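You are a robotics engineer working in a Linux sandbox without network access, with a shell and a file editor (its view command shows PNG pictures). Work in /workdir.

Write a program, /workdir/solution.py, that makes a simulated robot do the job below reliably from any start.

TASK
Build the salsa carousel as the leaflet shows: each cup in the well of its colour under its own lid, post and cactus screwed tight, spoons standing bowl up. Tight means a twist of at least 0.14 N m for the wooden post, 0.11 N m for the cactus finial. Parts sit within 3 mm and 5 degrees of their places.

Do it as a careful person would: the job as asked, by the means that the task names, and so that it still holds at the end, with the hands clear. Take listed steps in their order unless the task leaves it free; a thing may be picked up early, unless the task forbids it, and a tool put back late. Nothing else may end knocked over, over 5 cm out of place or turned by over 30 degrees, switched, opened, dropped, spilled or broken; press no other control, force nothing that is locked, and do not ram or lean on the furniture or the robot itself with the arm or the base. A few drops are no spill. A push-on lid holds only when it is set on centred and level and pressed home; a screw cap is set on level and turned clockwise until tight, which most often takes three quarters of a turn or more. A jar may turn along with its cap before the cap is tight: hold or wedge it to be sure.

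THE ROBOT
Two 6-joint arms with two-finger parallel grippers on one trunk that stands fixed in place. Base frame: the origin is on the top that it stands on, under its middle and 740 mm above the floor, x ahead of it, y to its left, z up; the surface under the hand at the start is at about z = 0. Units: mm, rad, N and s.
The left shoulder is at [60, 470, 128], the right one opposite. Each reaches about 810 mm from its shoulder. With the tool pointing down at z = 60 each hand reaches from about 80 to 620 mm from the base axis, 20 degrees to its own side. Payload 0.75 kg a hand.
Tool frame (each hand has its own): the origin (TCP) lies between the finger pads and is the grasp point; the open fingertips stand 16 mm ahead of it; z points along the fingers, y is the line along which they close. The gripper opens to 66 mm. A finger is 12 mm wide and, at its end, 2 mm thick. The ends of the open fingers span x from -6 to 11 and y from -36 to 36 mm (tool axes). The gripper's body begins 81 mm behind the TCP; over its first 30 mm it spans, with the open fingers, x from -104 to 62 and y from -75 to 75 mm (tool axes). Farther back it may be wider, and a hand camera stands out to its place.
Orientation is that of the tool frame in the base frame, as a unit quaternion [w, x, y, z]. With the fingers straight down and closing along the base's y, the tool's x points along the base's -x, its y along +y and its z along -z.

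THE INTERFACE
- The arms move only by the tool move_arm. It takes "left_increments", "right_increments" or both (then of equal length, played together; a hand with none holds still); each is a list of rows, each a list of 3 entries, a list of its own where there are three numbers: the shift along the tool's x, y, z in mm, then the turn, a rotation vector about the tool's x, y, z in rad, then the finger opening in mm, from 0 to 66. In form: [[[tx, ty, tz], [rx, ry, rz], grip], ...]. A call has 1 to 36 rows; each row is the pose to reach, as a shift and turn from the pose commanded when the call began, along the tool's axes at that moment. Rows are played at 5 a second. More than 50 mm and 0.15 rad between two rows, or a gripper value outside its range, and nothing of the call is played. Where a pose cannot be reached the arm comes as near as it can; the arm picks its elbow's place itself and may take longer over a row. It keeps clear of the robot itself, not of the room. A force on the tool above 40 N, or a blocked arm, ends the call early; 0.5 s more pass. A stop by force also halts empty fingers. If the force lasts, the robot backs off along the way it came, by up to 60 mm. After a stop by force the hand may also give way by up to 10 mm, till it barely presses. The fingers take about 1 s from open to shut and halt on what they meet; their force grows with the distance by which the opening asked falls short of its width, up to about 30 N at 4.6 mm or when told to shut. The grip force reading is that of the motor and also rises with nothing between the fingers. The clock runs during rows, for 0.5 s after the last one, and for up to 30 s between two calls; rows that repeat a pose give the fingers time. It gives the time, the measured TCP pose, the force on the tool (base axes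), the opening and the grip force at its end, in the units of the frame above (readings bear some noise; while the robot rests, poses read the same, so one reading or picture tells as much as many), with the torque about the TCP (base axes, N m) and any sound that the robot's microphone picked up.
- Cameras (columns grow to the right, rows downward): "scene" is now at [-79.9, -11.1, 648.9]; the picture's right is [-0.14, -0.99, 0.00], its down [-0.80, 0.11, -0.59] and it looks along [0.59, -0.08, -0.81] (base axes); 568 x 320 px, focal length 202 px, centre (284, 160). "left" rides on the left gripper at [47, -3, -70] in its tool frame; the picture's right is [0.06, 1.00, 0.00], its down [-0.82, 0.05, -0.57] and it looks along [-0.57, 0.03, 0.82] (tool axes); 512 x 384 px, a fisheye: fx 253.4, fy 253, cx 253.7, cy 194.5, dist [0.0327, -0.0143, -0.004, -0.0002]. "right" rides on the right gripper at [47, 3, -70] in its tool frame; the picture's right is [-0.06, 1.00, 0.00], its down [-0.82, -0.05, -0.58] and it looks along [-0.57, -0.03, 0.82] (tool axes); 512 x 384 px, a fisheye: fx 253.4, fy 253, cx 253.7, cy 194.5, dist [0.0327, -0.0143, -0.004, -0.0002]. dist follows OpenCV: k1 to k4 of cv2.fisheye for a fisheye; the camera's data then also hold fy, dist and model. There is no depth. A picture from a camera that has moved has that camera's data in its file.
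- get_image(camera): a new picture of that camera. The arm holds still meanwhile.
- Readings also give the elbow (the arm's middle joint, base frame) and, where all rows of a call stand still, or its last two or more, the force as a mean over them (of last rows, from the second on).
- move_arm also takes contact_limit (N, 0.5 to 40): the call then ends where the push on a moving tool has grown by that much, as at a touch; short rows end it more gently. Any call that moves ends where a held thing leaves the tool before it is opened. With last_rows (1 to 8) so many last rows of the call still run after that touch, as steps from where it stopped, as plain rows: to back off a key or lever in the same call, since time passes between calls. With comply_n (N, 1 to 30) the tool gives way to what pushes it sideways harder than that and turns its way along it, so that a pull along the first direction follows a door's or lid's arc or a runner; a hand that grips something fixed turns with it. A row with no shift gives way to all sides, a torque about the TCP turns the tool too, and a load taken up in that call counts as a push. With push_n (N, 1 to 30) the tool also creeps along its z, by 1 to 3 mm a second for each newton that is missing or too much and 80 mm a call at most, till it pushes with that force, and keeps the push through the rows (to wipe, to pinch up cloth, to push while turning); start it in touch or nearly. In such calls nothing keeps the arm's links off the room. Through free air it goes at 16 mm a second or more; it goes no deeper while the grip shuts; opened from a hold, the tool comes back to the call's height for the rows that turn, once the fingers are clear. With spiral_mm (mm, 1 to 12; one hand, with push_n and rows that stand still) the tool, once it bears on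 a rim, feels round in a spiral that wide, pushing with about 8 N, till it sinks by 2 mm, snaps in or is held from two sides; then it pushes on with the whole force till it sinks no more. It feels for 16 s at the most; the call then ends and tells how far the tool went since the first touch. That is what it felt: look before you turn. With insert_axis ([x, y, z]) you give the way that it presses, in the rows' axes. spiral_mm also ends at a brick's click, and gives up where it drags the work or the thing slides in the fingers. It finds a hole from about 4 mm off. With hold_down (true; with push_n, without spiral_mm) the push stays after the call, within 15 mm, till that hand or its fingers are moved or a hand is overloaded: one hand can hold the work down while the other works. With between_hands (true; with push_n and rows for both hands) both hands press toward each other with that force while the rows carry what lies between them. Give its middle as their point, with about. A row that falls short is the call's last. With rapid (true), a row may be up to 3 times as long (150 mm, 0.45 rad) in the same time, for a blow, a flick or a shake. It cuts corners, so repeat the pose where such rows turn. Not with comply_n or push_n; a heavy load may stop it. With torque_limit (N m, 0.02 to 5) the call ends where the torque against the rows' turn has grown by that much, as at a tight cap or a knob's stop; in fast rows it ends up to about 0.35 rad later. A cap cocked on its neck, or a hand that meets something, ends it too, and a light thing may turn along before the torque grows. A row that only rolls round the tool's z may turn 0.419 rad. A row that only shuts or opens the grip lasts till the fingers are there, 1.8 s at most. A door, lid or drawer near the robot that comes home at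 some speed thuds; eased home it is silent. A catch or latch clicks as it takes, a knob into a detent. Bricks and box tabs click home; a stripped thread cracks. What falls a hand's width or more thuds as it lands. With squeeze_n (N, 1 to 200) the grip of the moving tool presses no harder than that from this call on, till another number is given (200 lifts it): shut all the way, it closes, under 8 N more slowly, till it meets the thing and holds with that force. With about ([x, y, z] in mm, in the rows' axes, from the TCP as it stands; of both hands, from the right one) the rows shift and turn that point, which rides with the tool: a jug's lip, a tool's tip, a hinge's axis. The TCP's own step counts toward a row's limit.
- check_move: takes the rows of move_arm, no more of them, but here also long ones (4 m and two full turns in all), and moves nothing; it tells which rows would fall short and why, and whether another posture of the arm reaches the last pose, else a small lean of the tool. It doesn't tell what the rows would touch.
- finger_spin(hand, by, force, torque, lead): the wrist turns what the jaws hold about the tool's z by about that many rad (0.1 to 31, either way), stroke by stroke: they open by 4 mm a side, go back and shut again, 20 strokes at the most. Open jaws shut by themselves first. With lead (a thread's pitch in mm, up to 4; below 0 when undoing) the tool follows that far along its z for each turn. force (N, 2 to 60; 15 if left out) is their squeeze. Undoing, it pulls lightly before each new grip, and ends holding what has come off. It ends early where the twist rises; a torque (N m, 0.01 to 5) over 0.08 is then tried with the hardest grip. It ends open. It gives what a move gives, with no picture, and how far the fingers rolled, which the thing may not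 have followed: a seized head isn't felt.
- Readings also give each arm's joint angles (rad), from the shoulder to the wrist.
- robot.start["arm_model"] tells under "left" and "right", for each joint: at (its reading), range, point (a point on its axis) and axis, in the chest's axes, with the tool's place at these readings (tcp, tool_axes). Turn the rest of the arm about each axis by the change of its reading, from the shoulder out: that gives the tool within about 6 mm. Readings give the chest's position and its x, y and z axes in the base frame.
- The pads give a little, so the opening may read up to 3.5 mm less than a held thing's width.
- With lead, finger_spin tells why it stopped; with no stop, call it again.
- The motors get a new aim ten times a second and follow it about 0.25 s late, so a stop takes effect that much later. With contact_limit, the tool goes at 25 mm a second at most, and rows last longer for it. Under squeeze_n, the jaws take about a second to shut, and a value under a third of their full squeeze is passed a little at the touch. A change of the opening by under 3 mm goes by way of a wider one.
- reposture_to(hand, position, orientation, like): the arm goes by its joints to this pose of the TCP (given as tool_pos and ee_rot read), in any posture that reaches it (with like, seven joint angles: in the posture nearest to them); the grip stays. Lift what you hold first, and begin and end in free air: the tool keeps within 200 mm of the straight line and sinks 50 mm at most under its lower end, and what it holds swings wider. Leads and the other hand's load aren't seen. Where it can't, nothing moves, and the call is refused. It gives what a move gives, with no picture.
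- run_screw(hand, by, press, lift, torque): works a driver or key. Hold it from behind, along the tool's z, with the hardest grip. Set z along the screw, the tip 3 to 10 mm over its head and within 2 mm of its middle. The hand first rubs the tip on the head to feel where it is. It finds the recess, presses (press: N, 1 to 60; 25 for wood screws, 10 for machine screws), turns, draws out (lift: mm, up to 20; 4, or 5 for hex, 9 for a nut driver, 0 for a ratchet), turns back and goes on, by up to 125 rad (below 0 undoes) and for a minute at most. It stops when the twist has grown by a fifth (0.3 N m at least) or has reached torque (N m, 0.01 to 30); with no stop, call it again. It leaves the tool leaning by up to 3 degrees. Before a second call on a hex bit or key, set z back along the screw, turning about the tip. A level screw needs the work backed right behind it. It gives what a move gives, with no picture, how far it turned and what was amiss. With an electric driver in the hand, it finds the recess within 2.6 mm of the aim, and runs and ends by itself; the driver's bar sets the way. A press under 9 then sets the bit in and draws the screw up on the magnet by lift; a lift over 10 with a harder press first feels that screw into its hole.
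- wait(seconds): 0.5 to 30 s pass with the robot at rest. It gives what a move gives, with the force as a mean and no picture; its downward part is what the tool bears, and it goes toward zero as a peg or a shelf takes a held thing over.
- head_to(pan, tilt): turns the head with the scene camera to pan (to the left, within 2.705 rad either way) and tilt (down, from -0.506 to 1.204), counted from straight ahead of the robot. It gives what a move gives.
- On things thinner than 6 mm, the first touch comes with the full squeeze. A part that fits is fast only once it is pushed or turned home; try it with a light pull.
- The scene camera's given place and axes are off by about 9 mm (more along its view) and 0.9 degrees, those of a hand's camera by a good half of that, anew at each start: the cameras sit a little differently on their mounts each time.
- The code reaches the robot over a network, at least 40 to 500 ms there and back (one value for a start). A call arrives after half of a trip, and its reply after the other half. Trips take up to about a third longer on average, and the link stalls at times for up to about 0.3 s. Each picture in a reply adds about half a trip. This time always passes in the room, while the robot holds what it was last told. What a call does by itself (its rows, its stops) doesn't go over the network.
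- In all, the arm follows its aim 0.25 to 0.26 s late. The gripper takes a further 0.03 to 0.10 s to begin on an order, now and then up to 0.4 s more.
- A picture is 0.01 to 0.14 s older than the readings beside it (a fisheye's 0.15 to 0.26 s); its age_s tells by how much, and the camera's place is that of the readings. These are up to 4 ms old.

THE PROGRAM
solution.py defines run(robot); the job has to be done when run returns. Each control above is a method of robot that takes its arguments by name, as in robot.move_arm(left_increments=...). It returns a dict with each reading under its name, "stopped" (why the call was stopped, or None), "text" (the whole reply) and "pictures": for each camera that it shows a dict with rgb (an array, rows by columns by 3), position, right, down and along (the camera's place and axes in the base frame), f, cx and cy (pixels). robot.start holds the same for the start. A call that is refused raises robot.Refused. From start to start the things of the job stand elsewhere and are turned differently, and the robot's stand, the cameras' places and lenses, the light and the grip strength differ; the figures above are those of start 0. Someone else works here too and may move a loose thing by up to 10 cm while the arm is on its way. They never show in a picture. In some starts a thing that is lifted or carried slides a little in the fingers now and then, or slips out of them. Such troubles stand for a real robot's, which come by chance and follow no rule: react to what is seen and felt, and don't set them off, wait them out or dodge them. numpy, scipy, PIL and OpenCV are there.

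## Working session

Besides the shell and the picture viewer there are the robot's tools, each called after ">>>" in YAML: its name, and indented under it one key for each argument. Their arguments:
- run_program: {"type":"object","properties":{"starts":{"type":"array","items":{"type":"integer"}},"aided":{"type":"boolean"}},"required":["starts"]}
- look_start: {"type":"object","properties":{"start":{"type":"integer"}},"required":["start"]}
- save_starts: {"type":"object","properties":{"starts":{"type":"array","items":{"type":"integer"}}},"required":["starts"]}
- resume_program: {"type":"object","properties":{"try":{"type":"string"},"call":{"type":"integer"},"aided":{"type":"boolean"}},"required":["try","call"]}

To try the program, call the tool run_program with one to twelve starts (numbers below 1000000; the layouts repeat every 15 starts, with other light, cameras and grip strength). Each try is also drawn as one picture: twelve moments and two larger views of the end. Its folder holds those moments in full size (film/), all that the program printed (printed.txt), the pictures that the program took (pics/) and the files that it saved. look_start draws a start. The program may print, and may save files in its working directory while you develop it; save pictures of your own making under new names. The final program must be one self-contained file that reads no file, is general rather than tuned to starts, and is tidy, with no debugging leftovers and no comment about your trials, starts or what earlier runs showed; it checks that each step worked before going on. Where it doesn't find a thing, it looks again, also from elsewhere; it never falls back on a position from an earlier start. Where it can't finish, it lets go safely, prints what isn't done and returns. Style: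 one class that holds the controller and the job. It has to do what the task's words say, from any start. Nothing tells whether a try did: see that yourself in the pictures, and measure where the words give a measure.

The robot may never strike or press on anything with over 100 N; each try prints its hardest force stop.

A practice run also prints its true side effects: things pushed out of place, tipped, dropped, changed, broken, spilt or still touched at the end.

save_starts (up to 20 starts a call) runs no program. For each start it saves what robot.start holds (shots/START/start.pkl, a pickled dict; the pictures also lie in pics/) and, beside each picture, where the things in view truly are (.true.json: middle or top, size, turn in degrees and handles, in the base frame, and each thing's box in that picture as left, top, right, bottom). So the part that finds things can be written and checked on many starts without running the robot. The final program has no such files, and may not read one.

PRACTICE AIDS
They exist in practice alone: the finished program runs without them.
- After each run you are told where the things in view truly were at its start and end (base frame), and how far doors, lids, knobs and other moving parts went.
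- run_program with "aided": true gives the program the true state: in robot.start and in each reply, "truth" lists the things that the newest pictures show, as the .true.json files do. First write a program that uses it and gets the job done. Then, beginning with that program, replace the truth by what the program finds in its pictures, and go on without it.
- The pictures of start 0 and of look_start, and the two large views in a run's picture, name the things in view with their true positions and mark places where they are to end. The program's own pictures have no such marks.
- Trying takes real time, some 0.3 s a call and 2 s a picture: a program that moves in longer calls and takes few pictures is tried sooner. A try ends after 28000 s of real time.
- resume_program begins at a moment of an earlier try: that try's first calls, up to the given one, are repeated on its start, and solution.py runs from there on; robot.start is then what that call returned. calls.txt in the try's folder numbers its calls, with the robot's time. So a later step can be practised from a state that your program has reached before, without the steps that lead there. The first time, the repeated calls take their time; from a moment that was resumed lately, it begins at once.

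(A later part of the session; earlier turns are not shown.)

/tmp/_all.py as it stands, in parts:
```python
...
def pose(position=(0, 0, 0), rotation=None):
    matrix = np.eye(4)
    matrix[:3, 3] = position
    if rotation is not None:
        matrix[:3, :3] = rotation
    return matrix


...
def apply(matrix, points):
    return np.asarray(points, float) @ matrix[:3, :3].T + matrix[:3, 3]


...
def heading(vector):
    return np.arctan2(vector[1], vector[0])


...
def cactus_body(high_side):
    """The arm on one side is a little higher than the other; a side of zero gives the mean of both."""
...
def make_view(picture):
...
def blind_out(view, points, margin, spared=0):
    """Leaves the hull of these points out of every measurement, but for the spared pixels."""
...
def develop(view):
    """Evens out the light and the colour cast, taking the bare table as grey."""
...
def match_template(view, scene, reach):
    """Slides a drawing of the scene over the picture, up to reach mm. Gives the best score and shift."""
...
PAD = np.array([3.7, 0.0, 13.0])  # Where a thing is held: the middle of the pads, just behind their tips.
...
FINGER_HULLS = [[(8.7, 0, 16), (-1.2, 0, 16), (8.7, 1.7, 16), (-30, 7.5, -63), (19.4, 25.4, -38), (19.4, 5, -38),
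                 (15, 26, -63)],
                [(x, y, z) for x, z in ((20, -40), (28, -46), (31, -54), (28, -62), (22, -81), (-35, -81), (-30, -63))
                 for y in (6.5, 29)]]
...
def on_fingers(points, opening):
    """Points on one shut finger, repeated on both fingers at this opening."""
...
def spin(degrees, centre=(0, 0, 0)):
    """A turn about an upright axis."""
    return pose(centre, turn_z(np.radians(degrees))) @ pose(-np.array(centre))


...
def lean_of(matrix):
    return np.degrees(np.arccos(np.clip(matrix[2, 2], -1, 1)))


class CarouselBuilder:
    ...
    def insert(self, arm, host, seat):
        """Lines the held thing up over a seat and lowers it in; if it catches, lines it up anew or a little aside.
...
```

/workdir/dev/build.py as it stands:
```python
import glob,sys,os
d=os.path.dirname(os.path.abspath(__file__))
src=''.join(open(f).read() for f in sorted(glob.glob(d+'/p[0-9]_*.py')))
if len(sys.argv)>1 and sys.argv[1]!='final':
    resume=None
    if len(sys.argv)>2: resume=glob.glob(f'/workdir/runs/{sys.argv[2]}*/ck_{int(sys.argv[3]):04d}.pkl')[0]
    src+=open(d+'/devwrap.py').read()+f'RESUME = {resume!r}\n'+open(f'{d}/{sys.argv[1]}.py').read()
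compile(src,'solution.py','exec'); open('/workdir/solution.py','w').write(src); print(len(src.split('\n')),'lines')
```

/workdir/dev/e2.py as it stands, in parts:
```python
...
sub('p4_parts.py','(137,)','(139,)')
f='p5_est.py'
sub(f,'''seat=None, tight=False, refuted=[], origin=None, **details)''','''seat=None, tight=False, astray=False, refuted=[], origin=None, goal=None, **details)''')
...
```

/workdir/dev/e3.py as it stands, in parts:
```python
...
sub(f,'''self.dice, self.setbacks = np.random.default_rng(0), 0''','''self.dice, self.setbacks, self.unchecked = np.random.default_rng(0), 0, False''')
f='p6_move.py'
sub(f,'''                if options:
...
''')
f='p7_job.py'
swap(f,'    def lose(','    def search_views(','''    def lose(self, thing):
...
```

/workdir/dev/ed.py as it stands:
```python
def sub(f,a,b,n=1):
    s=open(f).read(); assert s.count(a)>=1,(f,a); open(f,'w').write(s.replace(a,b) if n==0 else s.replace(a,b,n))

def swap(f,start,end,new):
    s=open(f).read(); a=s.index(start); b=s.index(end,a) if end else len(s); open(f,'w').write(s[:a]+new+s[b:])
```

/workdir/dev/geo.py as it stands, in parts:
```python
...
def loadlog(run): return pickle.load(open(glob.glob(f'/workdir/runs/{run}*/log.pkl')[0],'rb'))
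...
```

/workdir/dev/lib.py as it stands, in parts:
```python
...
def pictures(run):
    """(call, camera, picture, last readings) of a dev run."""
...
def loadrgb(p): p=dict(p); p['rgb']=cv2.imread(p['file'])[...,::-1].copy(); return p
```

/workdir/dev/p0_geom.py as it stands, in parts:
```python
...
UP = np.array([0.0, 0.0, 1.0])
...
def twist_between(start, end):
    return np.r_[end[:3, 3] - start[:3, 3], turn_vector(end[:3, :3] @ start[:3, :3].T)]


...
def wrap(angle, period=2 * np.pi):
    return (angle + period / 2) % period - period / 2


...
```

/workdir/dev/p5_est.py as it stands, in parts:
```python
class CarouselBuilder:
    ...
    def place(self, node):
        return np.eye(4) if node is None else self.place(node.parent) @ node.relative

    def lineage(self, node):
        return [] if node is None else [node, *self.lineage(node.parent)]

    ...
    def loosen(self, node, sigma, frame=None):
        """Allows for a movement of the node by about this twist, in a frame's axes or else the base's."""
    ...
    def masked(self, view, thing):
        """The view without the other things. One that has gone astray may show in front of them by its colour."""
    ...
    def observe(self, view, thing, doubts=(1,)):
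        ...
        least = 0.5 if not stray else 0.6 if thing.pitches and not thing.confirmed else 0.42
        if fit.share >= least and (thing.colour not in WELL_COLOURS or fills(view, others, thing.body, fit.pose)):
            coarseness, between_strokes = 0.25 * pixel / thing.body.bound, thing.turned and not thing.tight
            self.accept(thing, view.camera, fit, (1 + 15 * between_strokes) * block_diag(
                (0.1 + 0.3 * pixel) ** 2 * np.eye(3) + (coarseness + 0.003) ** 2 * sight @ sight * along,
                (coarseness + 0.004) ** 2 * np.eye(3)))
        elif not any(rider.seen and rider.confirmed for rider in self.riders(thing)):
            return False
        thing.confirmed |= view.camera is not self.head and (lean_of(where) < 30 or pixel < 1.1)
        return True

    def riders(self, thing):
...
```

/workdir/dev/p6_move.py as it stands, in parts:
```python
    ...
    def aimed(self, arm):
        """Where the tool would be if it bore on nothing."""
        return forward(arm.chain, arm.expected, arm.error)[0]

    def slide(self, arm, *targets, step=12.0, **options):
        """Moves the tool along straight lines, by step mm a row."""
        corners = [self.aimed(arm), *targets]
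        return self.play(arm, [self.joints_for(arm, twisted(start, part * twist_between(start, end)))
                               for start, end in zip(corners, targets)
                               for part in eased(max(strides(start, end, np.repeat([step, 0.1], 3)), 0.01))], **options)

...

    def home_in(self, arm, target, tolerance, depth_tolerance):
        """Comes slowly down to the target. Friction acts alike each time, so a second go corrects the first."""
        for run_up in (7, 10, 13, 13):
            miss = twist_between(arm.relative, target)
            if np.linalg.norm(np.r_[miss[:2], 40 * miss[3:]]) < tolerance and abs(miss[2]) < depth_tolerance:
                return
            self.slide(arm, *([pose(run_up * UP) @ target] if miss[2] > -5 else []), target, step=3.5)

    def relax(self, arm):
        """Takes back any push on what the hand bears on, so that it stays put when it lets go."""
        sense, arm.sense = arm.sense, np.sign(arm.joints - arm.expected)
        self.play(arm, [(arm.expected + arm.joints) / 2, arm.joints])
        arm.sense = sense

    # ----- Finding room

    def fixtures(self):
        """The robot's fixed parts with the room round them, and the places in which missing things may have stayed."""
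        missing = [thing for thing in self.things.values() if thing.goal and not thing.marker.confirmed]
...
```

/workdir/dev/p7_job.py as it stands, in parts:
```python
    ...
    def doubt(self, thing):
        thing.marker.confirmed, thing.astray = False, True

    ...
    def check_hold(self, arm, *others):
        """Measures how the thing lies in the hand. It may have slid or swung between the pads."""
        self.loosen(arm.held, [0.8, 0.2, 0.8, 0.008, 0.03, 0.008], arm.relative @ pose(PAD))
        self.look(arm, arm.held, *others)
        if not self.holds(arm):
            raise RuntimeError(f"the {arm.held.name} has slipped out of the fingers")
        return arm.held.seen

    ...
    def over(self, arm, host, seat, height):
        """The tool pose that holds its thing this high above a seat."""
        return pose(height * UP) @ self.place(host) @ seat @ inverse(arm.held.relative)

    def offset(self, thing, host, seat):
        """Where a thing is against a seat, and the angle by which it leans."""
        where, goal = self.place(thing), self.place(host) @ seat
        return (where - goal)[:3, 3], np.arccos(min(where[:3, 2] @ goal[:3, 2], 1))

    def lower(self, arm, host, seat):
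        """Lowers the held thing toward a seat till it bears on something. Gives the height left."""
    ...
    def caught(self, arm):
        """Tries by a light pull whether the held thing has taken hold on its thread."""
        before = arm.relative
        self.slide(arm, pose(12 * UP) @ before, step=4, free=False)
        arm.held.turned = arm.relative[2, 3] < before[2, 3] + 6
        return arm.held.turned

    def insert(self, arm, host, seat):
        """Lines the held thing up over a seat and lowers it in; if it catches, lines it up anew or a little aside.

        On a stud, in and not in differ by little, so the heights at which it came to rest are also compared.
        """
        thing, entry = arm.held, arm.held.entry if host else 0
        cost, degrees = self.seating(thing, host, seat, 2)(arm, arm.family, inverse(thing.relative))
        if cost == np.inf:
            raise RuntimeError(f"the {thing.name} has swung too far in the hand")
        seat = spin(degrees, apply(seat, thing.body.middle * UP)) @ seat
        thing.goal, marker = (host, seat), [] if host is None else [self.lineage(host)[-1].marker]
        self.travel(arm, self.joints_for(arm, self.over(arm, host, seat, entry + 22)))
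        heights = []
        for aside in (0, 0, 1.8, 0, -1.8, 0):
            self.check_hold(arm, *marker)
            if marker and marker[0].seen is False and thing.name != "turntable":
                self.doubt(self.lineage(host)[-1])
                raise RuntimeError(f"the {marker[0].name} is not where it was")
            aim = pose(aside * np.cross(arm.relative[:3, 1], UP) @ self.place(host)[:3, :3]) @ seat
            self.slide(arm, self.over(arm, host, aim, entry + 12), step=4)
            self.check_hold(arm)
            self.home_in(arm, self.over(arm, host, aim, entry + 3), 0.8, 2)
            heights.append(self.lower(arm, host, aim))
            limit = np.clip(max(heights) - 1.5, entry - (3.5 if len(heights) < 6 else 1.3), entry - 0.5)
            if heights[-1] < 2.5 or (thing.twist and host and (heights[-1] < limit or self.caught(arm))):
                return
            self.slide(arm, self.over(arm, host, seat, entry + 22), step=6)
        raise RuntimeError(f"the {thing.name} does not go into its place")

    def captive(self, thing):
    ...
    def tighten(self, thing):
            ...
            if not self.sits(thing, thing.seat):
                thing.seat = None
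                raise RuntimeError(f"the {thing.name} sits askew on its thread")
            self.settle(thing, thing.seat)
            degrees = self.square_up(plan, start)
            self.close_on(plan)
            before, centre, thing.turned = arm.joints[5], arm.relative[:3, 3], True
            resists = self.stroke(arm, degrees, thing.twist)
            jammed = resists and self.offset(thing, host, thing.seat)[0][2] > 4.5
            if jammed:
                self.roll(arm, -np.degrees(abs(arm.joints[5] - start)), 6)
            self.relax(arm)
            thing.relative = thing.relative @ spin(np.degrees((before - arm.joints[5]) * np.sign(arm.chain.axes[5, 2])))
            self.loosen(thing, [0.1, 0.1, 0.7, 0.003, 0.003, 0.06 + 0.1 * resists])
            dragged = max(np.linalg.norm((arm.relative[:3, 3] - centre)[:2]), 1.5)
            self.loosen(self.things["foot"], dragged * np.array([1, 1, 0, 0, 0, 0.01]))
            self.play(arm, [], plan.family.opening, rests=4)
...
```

```bash
cd /workdir/runs; for r in 102 105; do n=$(grep -m1 "TEXT move_arm.*force" 023_start$r/dev.txt | sed 's/^\[\([0-9]*\)\].*/\1/'); echo == $r $n; awk -F'[][]' -v A=$n '$2>=A-11 && $2<=A+1' 023_start$r/dev.txt | sed 's/yaws.*//; s/Tz.*j5/j5/' | cut -c1-170; done
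```

```text
== 102 395
[384]   play r 0 at [282.4 -56.4 116.2] miss [0.1 0.1 0.1 0.  0.  0.4] w 61.6 F [-1.1 -2.9 -1.1] j5 131.9 132.4
[385] look right ['post', 'turntable'] True turntable:0.70/0.8/0.5 post:0.65/1.4/2.0 blue lid:1.00/0.3/0.1 green lid:1.00/0.1/0.2 green cup:0.85/0.1/0.1 yellow lid:1.00/0
[385] SETTLE post [-0.   0.   2.4] 0.1
[386]   play r 0 at [282.3 -56.4 116.4] miss [-0.3  0.1 -0.  -0.   0.  -0. ] w 61.6 F [-1.1 -2.4 -1.5] j5 131.9 132.4
[387]   play r 9 at [ 294.2 -104.7  134.6] miss [-0.9  0.  -1.9 -0.1  0.   0.2] w 61.6 F [ 6.9 11.2  0.9] j5 127.3 127.7
[387] CHECKPOINT left 5 t 759.7 cpu 55 wall 1195
[387] PLAN cactus ('left', 3.0, 24) cpu 0.2
[388]   play r 19 at [ 333.2 -470.9  249.2] miss [ 3.1 -1.  -0.7  1.3 -0.  -0.2] w 61.6 F [8.2 0.9 3. ] j5 -5.4 -4.2
[389]   play l 12 at [482.9 418.7 108.5] miss [-0.1  0.8 -1.7  0.1  0.3  0.2] w 35.8 F [ 2.8 -0.8  4.2] j5 67.0 67.2
[390] look left ['cactus'] True cactus:0.75/1.2/0.5 FAIL:  
[391]   play l 5 at [495.5 426.1  78. ] miss [ 0.7 -0.6  0.8 -0.   0.1 -0.2] w 35.8 F [ 1.2 -0.3  4.6] j5 67.5 68.2
[392] look left ['cactus'] True cactus:0.79/1.0/0.2 FAIL:  
[393]   play l 10 at [507.2 429.9  69.5] miss [ 4.3 -2.7 14.2  0.3 -2.2 -0.5] w 36.0 F [-5.  -0.9 17.9] j5 69.6 69.5
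[394]   play l 7 at [509.1 432.   69.5] miss [ 6.2 -0.6 14.2 -0.2 -2.2 -0.7] w 36.0 F [-8.6 -0.4 28.9] j5 68.3 68.5
[395] TEXT move_arm stopped in row 8 (left hand): the force on the tool passed its limit at 40 N (the readings are from after the stop); the commanded pose is now the mea
[395] SETBACK RuntimeError('the left arm was stopped: stopped in row 8 (left hand): the force on the tool passed its limit at 40 N (the readings are from after the stop);
[396] TEXT move_arm None ['stops so far: 1, the hardest at 40 N']
[396]   play l 0 at [509.7 432.6  69.7] miss [ 0.2  0.   0.1 -0.  -0.   0.1] w 35.8 F [-2.3  1.9  0.4] j5 68.6 68.5
== 105 515
[504] look left ['cactus'] True cactus:0.83/0.7/14.4 FAIL:  
[505]   play l 6 at [122.4 -87.7  41.4] miss [ 1.1  2.9 -0.6  0.3 -0.   0.2] w 42.6 F [  1.7 -15.   -1.9] j5 -30.6 -31.6
[506] look left ['cactus'] True cactus:0.88/1.2/2.0 FAIL:  
[507]   play l 10 at [ 124.7 -102.6   24.8] miss [ 0.9 -2.2  4.2 -0.5 -0.3  0.1] w 42.4 F [-0.1  7.5  5. ] j5 -28.9 -30.3
[508]   play l 9 at [123.4 -99.7  24.5] miss [-0.4  0.7  3.9  0.1  0.4  0. ] w 43.0 F [-0.8  3.3 15.6] j5 -29.7 -30.7
[509]   play l 11 at [ 122.8 -100.5   24.7] miss [-0.9 -0.1  4.1  0.  -0.2 -0.4] w 42.9 F [-0.8 10.3 20.4] j5 -29.5 -30.3
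[510]   play l 11 at [ 123.6 -100.6   24.9] miss [-0.2 -0.1  4.4 -0.5 -0.1 -0.1] w 43.1 F [-2.3 11.2 23.8] j5 -29.4 -30.0
[511] look left ['cactus'] True cactus:0.86/0.8/0.4 FAIL:  
[512]   play l 6 at [ 125.  -101.8   24.9] miss [ 0.9 -1.8  4.2 -0.4 -0.2  0.1] w 42.8 F [-1.2 12.4 26.1] j5 -29.1 -29.9
[513]   play l 9 at [ 124.9 -101.6   24.9] miss [ 0.9 -1.6  4.2 -0.7  0.1  0.2] w 43.0 F [-1.  10.7 27.9] j5 -29.1 -29.9
[514]   play l 11 at [ 124.3 -100.8   24.7] miss [ 0.3 -0.8  4.1 -0.3 -0.1  0.1] w 43.0 F [-0.7 13.8 34.1] j5 -29.1 -30.1
[515] TEXT move_arm stopped in row 12 (left hand): the force on the tool passed its limit at 49 N (the readings are from after the stop); the commanded pose is now the me
[515] SETBACK RuntimeError('the left arm was stopped: stopped in row 12 (left hand): the force on the tool passed its limit at 49 N (the readings are from after the stop)
[516] TEXT move_arm None ['stops so far: 1, the hardest at 49 N']
[516]   play l 0 at [ 124.3 -100.6   24.9] miss [-0.1 -0.   0.1 -0.   0.   0. ] w 42.4 F [-0.1 -3.5  0.8] j5 -29.5 -29.5
```

```bash
cd /workdir/dev; cat > /tmp/h.py <<'E'
import re,glob,numpy as np
out=[]
for f in sorted(glob.glob('/workdir/runs/02[13]_*/dev.txt')):
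    seq=[]
    def flush():
        if len(seq)>1: out.append((max(np.cumsum([s[2] for s in seq])),f.split('/')[3],seq[0][0],[s[2] for s in seq],[s[3] for s in seq]))
        seq.clear()
    for l in open(f):
        m=re.match(r'\[(\d+)\]   play (\w) (\d+) at \[(.*?)\] miss \[(.*?)\] w \S+ F \[(.*?)\]',l)
        if not m or 'contact' in l or int(m[3])<3: flush(); continue
        p,mi,F=(np.array(m[i].split(),float) for i in(4,5,6))
        if seq and np.linalg.norm(p-seq[-1][1])>7: flush()
        seq.append((int(m[1]),p,float(mi[2]),float(F[2])))
out.sort(key=lambda x:-x[0]); print(len(out),np.percentile([o[0] for o in out],[50,90,95,98,99]))
for o in out[:32]: print(round(o[0],1),*o[1:])
E
python3 /tmp/h.py
```

```text
727 [0.7   2.8   3.9   5.6   6.622]
28.4 023_start102 393 [14.2, 14.2] [17.9, 28.9]
16.6 023_start105 507 [4.2, 3.9, 4.1, 4.4] [5.0, 15.6, 20.4, 23.8]
12.5 023_start105 512 [4.2, 4.2, 4.1] [26.1, 27.9, 34.1]
8.8 023_start133 352 [2.0, 2.2, 2.3, 2.3] [3.0, 10.9, 12.8, 15.6]
6.9 021_start95 713 [-1.8, 2.5, 6.2] [-0.9, 0.4, 1.8]
6.9 021_start96 226 [1.7, -0.5, 5.0, 0.7] [1.8, 2.1, 1.8, 2.5]
6.8 021_start96 274 [2.7, 3.4, 0.7] [0.0, 2.2, 1.2]
6.7 021_start96 298 [2.8, 1.8, 1.3, 0.8] [1.0, -0.2, 2.7, 3.9]
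6.4 021_start95 200 [0.3, 3.6, 0.0, 2.5] [-0.4, 0.7, 0.7, 0.1]
6.3 023_start120 256 [2.2, 0.7, 3.4] [1.1, 1.7, 1.5]
6.1 021_start94 188 [0.5, 5.6] [2.3, 3.2]
6.0 021_start89 82 [3.2, 2.8] [0.2, 1.0]
5.8 021_start97 507 [0.6, 5.2] [4.0, 3.6]
5.7 021_start92 238 [5.6, 0.1] [3.9, 2.9]
5.6 021_start100 95 [3.6, 2.0] [0.8, 0.6]
5.6 021_start101 279 [-0.2, 5.8] [1.9, 1.8]
5.3 023_start133 1133 [3.3, 2.0, -3.3] [3.2, 3.4, 1.4]
4.9 021_start96 140 [4.9, -1.3] [3.1, 3.5]
4.8 023_start150 678 [3.3, 1.1, 0.4] [0.6, 1.1, 0.1]
4.7 023_start133 558 [4.7, -0.2] [2.8, 4.9]
4.5 021_start90 295 [-0.9, 3.9, 1.5, -0.8] [-3.4, 3.6, 3.0, 3.8]
4.5 021_start93 644 [4.5, -0.3] [4.5, 4.2]
4.5 021_start95 341 [4.2, -0.3, 0.6] [-3.4, 2.8, 2.4]
4.4 021_start89 796 [4.4, -1.1] [0.3, 3.4]
4.4 021_start97 738 [2.5, 1.4, 0.5] [-2.5, 3.1, 4.0]
4.4 023_start118 237 [-1.1, 5.5] [1.1, 3.2]
4.3 021_start90 365 [3.6, 0.7] [4.4, 3.6]
4.3 023_start103 693 [4.0, 0.3] [4.5, 5.0]
4.1 021_start88 163 [0.6, 3.5] [0.1, 1.7]
4.1 021_start92 175 [4.1, -1.4] [-2.1, 3.1]
4.1 021_start95 656 [4.1, -1.2, -0.6] [-0.6, 4.3, 4.0]
4.1 023_start120 181 [1.9, 1.5, 0.7] [2.7, 4.1, 3.9]
```

```bash
cd /workdir/dev; cat shape.py | head -30; cat > /tmp/y.py <<'E'
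import sys; sys.path.insert(0,'/workdir/dev')
from shape import *
body=cactus_body(0)
for r in sys.argv[1:]:
    run=f'023_start{r}/'; P={n:p for n,c,p,l in pictures(run)}
    for e in loadlog(run):
        if e[1]!='look' or 'cactus' not in e[3]['things']: continue
        d=e[3]; w,seen=d['things']['cactus']
        if d['held']=='cactus' or seen is None or w[2,3]>30 or lean_of(w)>20: continue
        v=make_view(loadrgb(P[e[0]])); v.pose=d['camera']
        for hull in FINGER_HULLS:
            for f in on_fingers(hull,d['width']): blind_out(v,apply(d['tool'],f),3)
        develop(v); t=time.time()
        sc=np.array([match_template(v,[(body,w@spin(y))],8)[0] for y in range(0,180,15)])
        print(r,e[0],round(np.linalg.norm(w[:3,3]-v.pose[:3,3])),round(np.degrees(heading(w[:3,0]))%180),'best',15*sc.argmax(),(sc*100).round().astype(int),round(time.time()-t,2))
E
timeout 250 python3 /tmp/y.py 102 98 99 103 | cut -c1-140
```

```text
"""Refines the outline of a body's turned pieces over logged looks."""
from lib import *
def looks(run):
    P={n:p for n,c,p,l in pictures(run)}
    return [(e[0],P[e[0]],e[3]) for e in loadlog(run) if e[1]=='look' and e[0] in P]
BODY={d['name']:d['body'] for d in inventory()}
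def mkview(p,d):
    v=make_view(loadrgb(p)); v.pose=d['camera']
    for hull in FINGER_HULLS:
        for f in on_fingers(hull,d['width']): blind_out(v,apply(d['tool'],f),3)
    develop(v); return v
def collect(runs,match,maxd=220,mind=0):
    out=[]
    for run in runs:
        for n,p,d in looks(run):
            v=None
            for name,(w,seen) in d['things'].items():
                dist=np.linalg.norm(apply(w,BODY[name].middle)-d['camera'][:3,3])
                if match in name and seen and mind<dist<maxd:
                    v=v or mkview(p,d); out.append(SimpleNamespace(run=run,n=n,name=name,view=v,pose=w,first=w,held=d['held']==name,dist=dist,others=[(BODY[k],x[0]) for k,x in d['things'].items() if k!=name]))
    return out
def refine(obs,bodies,free,rounds=6,sig=1.5):
    """free: list of groups; a group is a list of (piece, vertex, axis) that move together."""
    theta=np.zeros(len(free))
    for it in range(rounds):
        H=np.eye(len(free))/sig**2; g=-theta/sig**2; keep=[]; sh=[]
        for o in obs:
            body=bodies(o.name); e=body_edges(o.view,body,o.pose,o.others)
            if len(e.points)<20: continue
            px,J=pixel_jacobian(o.view,apply(o.pose,e.points),o.pose[:3,3]); J=np.einsum('na,nak->nk',e.normals,J)
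102 21 263 35 best 105 [77 73 71 70 74 80 86 86 80 75 77 78] 0.12
102 87 268 35 best 90 [77 77 76 76 78 82 86 85 81 81 80 79] 0.05
102 89 241 36 best 90 [79 78 76 76 77 81 85 83 79 79 79 79] 0.06
102 92 228 36 best 90 [80 78 76 75 77 81 85 83 79 79 79 80] 0.06
102 95 239 36 best 90 [35 33 31 32 32 34 38 38 34 30 30 33] 0.06
102 390 184 37 best 105 [83 80 77 74 76 81 87 88 82 76 76 78] 0.08
102 392 151 37 best 105 [85 82 77 74 77 81 86 87 83 77 75 79] 0.07
102 399 187 128 best 0 [90 83 76 72 71 70 70 70 71 71 75 82] 0.08
102 401 185 128 best 0 [90 84 76 72 70 70 69 69 70 71 75 82] 0.08
102 403 150 128 best 0 [91 87 80 75 74 73 74 74 74 74 78 84] 0.07
102 405 127 129 best 0 [91 89 82 77 77 78 79 79 78 77 80 86] 0.06
98 27 266 56 best 0 [90 80 68 63 62 63 64 64 64 67 72 83] 0.12
98 31 168 56 best 0 [36 26 22 18 17 15 16 15 16 19 22 27] 0.07
98 33 247 56 best 0 [91 85 80 76 73 72 73 75 79 80 82 89] 0.07
98 35 258 56 best 0 [90 80 72 66 64 63 65 66 66 69 76 86] 0.11
98 37 193 56 best 0 [92 85 80 77 74 73 76 79 83 84 84 89] 0.08
98 39 163 56 best 0 [91 86 81 78 76 75 76 81 84 85 84 88] 0.06
98 41 146 56 best 0 [89 85 80 78 77 76 78 80 83 83 82 87] 0.05
98 44 167 56 best 0 [83 78 73 70 68 67 68 72 75 76 76 81] 0.06
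98 286 298 56 best 15 [88 89 88 87 88 86 86 86 86 87 86 87] 0.1
98 289 284 56 best 45 [76 79 82 82 80 77 75 75 75 75 76 76] 0.05
98 292 300 56 best 0 [89 88 87 87 86 85 86 86 86 86 86 87] 0.1
98 404 202 56 best 0 [92 84 77 72 73 75 76 76 76 76 81 89] 0.07
98 406 164 56 best 0 [92 84 78 74 75 78 79 78 76 76 83 90] 0.07
98 408 142 56 best 0 [91 85 79 76 77 80 80 78 78 77 82 90] 0.07
99 18 348 124 best 0 [91 90 86 84 81 80 83 88 88 83 82 87] 0.08
99 69 263 124 best 105 [18 19 21 23 26 29 31 32 30 26 22 19] 0.06
99 92 257 124 best 105 [71 70 69 70 73 76 81 82 79 76 73 72] 0.06
99 102 278 123 best 105 [80 78 80 76 75 77 82 84 83 80 80 82] 0.07
99 182 273 123 best 15 [88 89 88 84 79 78 83 83 81 77 80 85] 0.05
99 184 266 123 best 15 [90 91 91 88 83 82 87 88 86 81 83 88] 0.06
99 262 255 123 best 15 [72 73 70 67 65 64 65 67 67 62 62 68] 0.09
99 264 247 123 best 15 [63 64 61 59 55 52 50 56 55 50 50 57] 0.07
99 271 286 123 best 15 [61 62 61 57 54 51 52 59 59 54 50 56] 0.14
99 275 183 123 best 0 [62 50 45 39 39 39 41 41 41 39 52 58] 0.08
99 277 149 123 best 0 [55 48 43 34 32 32 35 37 37 37 50 54] 0.07
99 297 289 122 best 0 [90 90 87 85 83 82 84 89 88 84 82 86] 0.13
99 299 283 122 best 0 [90 88 85 83 82 82 82 85 87 86 82 86] 0.14
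99 301 279 122 best 0 [90 89 83 81 81 81 81 83 86 86 83 86] 0.13
99 309 281 122 best 15 [91 92 90 86 83 84 89 91 88 83 84 88] 0.14
99 319 279 122 best 15 [92 92 92 86 83 84 90 91 88 83 84 88] 0.13
99 329 277 122 best 15 [92 93 92 87 84 85 90 91 88 83 85 89] 0.12
99 339 277 122 best 15 [92 92 92 86 83 84 90 91 88 82 85 89] 0.12
99 348 279 122 best 15 [92 92 92 86 83 84 90 91 88 84 85 89] 0.13
99 357 279 122 best 15 [92 92 92 87 83 84 90 91 88 84 84 89] 0.13
99 366 278 122 best 15 [92 92 92 87 83 84 90 91 89 83 85 89] 0.12
99 381 279 122 best 15 [92 92 92 86 83 84 90 91 88 83 84 89] 0.13
99 386 179 122 best 0 [95 76 63 60 60 61 62 61 60 61 65 78] 0.08
99 388 145 122 best 0 [96 75 64 62 61 62 64 63 62 63 68 81] 0.08
99 390 122 122 best 0 [96 76 66 64 64 65 67 66 65 65 70 82] 0.07
```

```bash
cd /workdir/dev; cat > _e.py <<'E'
from ed import *
sub('p5_est.py','''        thing.confirmed |= view.camera is not self.head and (lean_of(where) < 30 or pixel < 1.1)
        return True
''','''        if thing.name == "cactus" and thing.parent is None and lean_of(where) < 20 and pixel < 0.8:
            self.face(view, thing)
        thing.confirmed |= view.camera is not self.head and (lean_of(where) < 30 or pixel < 1.1)
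        return True

    def face(self, view, thing):
        """Finds by its colour which way a flat, standing thing faces. By its edges it would always fit edge-on."""
        view, where = self.masked(view, thing), self.place(thing)
        best = max(thing.yaws, key=lambda yaw: match_template(view, [(thing.body, where @ spin(yaw))], 8)[0])
        if abs(wrap(best, 180)) > 20:
            thing.relative = thing.relative @ spin(best)
            self.loosen(thing, [0, 0, 0, 0, 0, 0.2])
''')
swap('p6_move.py','    def home_in(','    def relax(','''    def home_in(self, arm, target, tolerance, depth_tolerance):
        """Comes slowly down to the target. Friction acts alike each time, so a second go corrects the first.

        A tool that stays higher than friction explains bears on something, and is pushed no further.
        """
        shortfall = np.zeros(6)
        for run_up in (7, 10, 13, 13):
            miss = twist_between(arm.relative, target)
            if np.linalg.norm(np.r_[miss[:2], 40 * miss[3:]]) < tolerance and abs(miss[2]) < depth_tolerance:
                return
            self.slide(arm, *([pose(run_up * UP) @ target] if miss[2] > -5 else []), target, step=3.5, free=False)
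            shortfall += arm.expected - arm.joints
            arm.expected = arm.joints + shortfall
            if arm.relative[2, 3] > self.aimed(arm)[2, 3] + 8:
                return
            arm.expected = arm.joints

''')
swap('p7_job.py','''        heights = []
        for aside in''','''        raise RuntimeError(f"the {thing.name} does not go into its place")''','''        heights = []
        for aside in (0, -1.4, 1.4, -0.7, 0.7, -2.2) if thing.twist else (0, 0, 1.8, 0, -1.8, 0):
            self.check_hold(arm, *marker)
            if marker and marker[0].seen is False and not host.seen and thing.name != "turntable":
                self.doubt(self.lineage(host)[-1])
                raise RuntimeError(f"the {marker[0].name} is not where it was")
            aim = pose(aside * np.cross(arm.relative[:3, 1], UP) @ self.place(host)[:3, :3]) @ seat
            self.slide(arm, self.over(arm, host, aim, entry + 12), step=4)
            self.check_hold(arm)
            self.home_in(arm, self.over(arm, host, aim, entry + 3), 0.8, 2)
            heights.append(self.lower(arm, host, aim))
            centred = thing.twist and host and np.hypot(*self.offset(thing, host, seat)[0][:2]) < 4
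            if heights[-1] < 2.5 or (centred and (heights[-1] < np.clip(max(heights) - 2, 6.7, 8) or self.caught(arm))):
                return
            self.loosen(thing, [0.5, 0, 0.5, 0, 0.06, 0], arm.relative @ pose(PAD))
            self.slide(arm, self.over(arm, host, seat, entry + 22), step=6)
''')
sub('p7_job.py','thing.seat)[0][2] > 4.5','thing.seat)[0][2] > 3.5')
E
python3 _e.py; awk 'length>120{print FILENAME": "FNR}' p*.py; grep -n "def wrap" -A3 p0_geom.py; grep -h "SETTLE \(post\|cactus\)" ../runs/023_start98/dev.txt | cut -c1-80; grep -c "CAUGHT True" ../runs/02[13]*/dev.txt | grep -v ":0"
```

```text
71:def wrap(angle, period=2 * np.pi):
72-    return (angle + period / 2) % period - period / 2
73-
74-
[305] SETTLE post [-0.5  0.3  9.1] 1.0
[312] SETTLE post [-0.  -0.3  6.8] 0.1
[320] SETTLE post [-0.  -0.1  6.7] 0.0
[330] SETTLE post [-0.  -0.1  6.4] 0.0
[339] SETTLE post [ 0. -0.  6.] 0.0
[348] SETTLE post [0.  0.  5.4] 0.0
[358] SETTLE post [0.  0.  4.8] 0.0
[367] SETTLE post [0.  0.  4.3] 0.1
[376] SETTLE post [0.  0.  3.7] 0.1
[385] SETTLE post [0.  0.  3.1] 0.1
[399] SETTLE post [0.  0.  2.6] 0.1
[422] SETTLE cactus [ 0.5 -0.9  3.2] 0.3
[429] SETTLE cactus [ 0.  -0.1  3.8] 0.1
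[439] SETTLE cactus [ 0.  -0.1  3.8] 0.0
[449] SETTLE cactus [ 0.  -0.1  3.6] 0.0
[458] SETTLE cactus [ 0.  -0.   3.3] 0.0
[467] SETTLE cactus [-0.  -0.   2.3] 0.1
[476] SETTLE cactus [ 0.  -0.   2.1] 0.0
[487] SETTLE cactus [0.  0.  1.6] 0.0
[496] SETTLE cactus [ 0.  -0.   1.3] 0.0
[506] SETTLE cactus [0.  0.  0.7] 0.0
[516] SETTLE cactus [ 0.  -0.   0.3] 0.0
[527] SETTLE cactus [ 0.  -0.  -0.1] 0.0
[537] SETTLE cactus [ 0.   0.  -0.7] 0.0
[546] SETTLE cactus [ 0.  -0.  -1.1] 0.0
[555] SETTLE cactus [ 0.  -0.  -1.6] 0.0
[574] SETTLE cactus [ 0.  -0.  -2.3] 0.0
../runs/023_start133/dev.txt:1
```

```bash
cd /workdir/dev; (timeout 500 python3 mock.py 0 5 12 7 > /tmp/m1.txt 2>&1 &); timeout 500 python3 mock.py 13 3 8 14 2>&1 | cut -c1-420; sleep 20; cut -c1-420 /tmp/m1.txt
```

```text
13 OK 25 s cpu 627 s; CLEAR poost:l0/0.8 riing:l12/2.2 tuble:l12/2.0 colar:l0/0.9 blcup:r24/4.3 recup:l0/0.8 grcup:r12/3.1 yecup:r24/4.3 bllid:l0/0.8 grlid:r12/2.5 yelid:r24/3.3 relid:r36/4.3 poost:l0/0.8 (post l0/2.3) catus:l48/5.6 (cact l0/1.7) fioon:r36/4.7 seoon:r36/7.8 CRANK-128 (turn l24/4.0) thoon:r36/4.7 fooon:l36/4.7 []
3 OK 22 s cpu 522 s; riing:l0/0.8 tuble:l12/1.9 colar:l12/1.8 recup:r0/1.5 yecup:r0/1.8 grcup:r0/2.7 blcup:r12/1.7 relid:r0/0.9 bllid:l0/1.5 yelid:r0/1.9 grlid:r24/4.0 poost:l0/0.8 (post l0/2.4) catus:l0/1.1 (cact l0/1.7) fioon:r36/4.9 seoon:r36/4.9 thoon:r36/6.6 fooon:l36/4.7 []
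8 OK 27 s cpu 576 s; riing:l0/1.1 tuble:l0/0.9 colar:l0/3.0 blcup:r0/1.5 grcup:r0/1.2 yecup:r0/1.8 recup:r12/3.0 bllid:r0/1.3 grlid:r0/1.3 yelid:r0/2.1 relid:r12/1.6 poost:l12/1.7 (post r0/2.3) catus:l12/2.3 (cact r0/1.7) fioon:r36/4.8 seoon:r36/5.1 thoon:r36/5.5 CRANK153 (none) (turn l24/5.7) fooon:r36/4.9 []
14 OK 27 s cpu 552 s; riing:l0/1.6 tuble:l0/0.8 colar:l12/5.5 blcup:r12/3.4 grcup:r0/1.4 yecup:l0/1.1 recup:l24/2.9 grlid:r0/1.0 bllid:r0/1.1 yelid:r12/2.2 relid:r24/3.6 poost:l0/0.8 (post l0/2.3) catus:l12/2.0 (cact l0/1.7) fioon:r36/4.7 seoon:r36/4.8 thoon:r36/5.6 CRANK155 (none) (none) (turn r36/6.8) fooon:r36/4.6 []
0 OK 29 s cpu 607 s; riing:l0/1.2 tuble:l12/1.9 colar:l0/0.8 blcup:r12/1.7 yecup:l0/1.4 grcup:r0/1.6 recup:l0/1.2 bllid:r0/0.9 grlid:r12/2.3 yelid:r12/3.0 relid:r24/2.5 poost:l0/1.1 (post l0/2.3) ASIDE catus:l90/7.9 catus:l75/7.6 (cact l0/1.7) fioon:r36/4.7 seoon:r36/4.1 thoon:r36/5.9 CRANK143 (none) (turn l36/7.0) fooon:r36/4.5 []
5 OK 32 s cpu 595 s; riing:l0/1.0 tuble:l12/1.8 colar:l12/2.7 blcup:r0/1.0 yecup:r0/1.0 recup:r12/2.6 grcup:l12/2.0 yelid:r0/2.2 relid:r12/2.9 grlid:r24/3.3 bllid:l12/3.7 ASIDE poost:l90/8.2 poost:l60/6.2 (post l0/2.3) catus:l12/3.2 (cact l0/1.7) fioon:r36/5.1 seoon:r36/5.2 thoon:r36/5.4 CRANK168 (none) (turn r36/6.8) fooon:r36/4.9 []
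12 OK 24 s cpu 541 s; riing:l12/1.7 tuble:l12/1.7 colar:l12/2.3 recup:r0/1.6 yecup:r0/1.1 grcup:r0/1.1 blcup:r24/4.6 relid:r0/1.1 yelid:r12/3.5 grlid:r0/0.8 bllid:r0/1.0 poost:l12/2.8 (post r0/2.3) catus:l24/3.1 (cact r0/1.7) fioon:r36/4.8 seoon:r36/5.4 thoon:r36/5.5 fooon:r36/6.1 []
7 OK 24 s cpu 548 s; riing:l12/2.4 tuble:l0/1.5 colar:l0/0.8 grcup:r0/2.2 blcup:r24/3.3 yecup:r24/3.5 recup:l0/1.1 grlid:r0/0.9 relid:r12/2.2 bllid:r12/4.2 yelid:l24/3.0 poost:l0/0.8 (post l0/2.3) catus:l0/1.0 (cact l0/1.7) fioon:r36/4.8 seoon:r36/5.2 thoon:r36/5.6 fooon:l36/7.6 []
```

```bash
cd /workdir/dev; df -h /workdir | tail -1; du -sh ../runs; mkdir -p bak6; cp p*.py bak6/; python3 build.py s2; python3 -c "
print([(s,s%15) for s in (165,178,170,177,180,193,185,166,169,171,174,176)])"
```

```text
/dev/vda        252G  4.3G   77G   6% /
2.7G	../runs
2237 lines
[(165, 0), (178, 13), (170, 5), (177, 12), (180, 0), (193, 13), (185, 5), (166, 1), (169, 4), (171, 6), (174, 9), (176, 11)]
```

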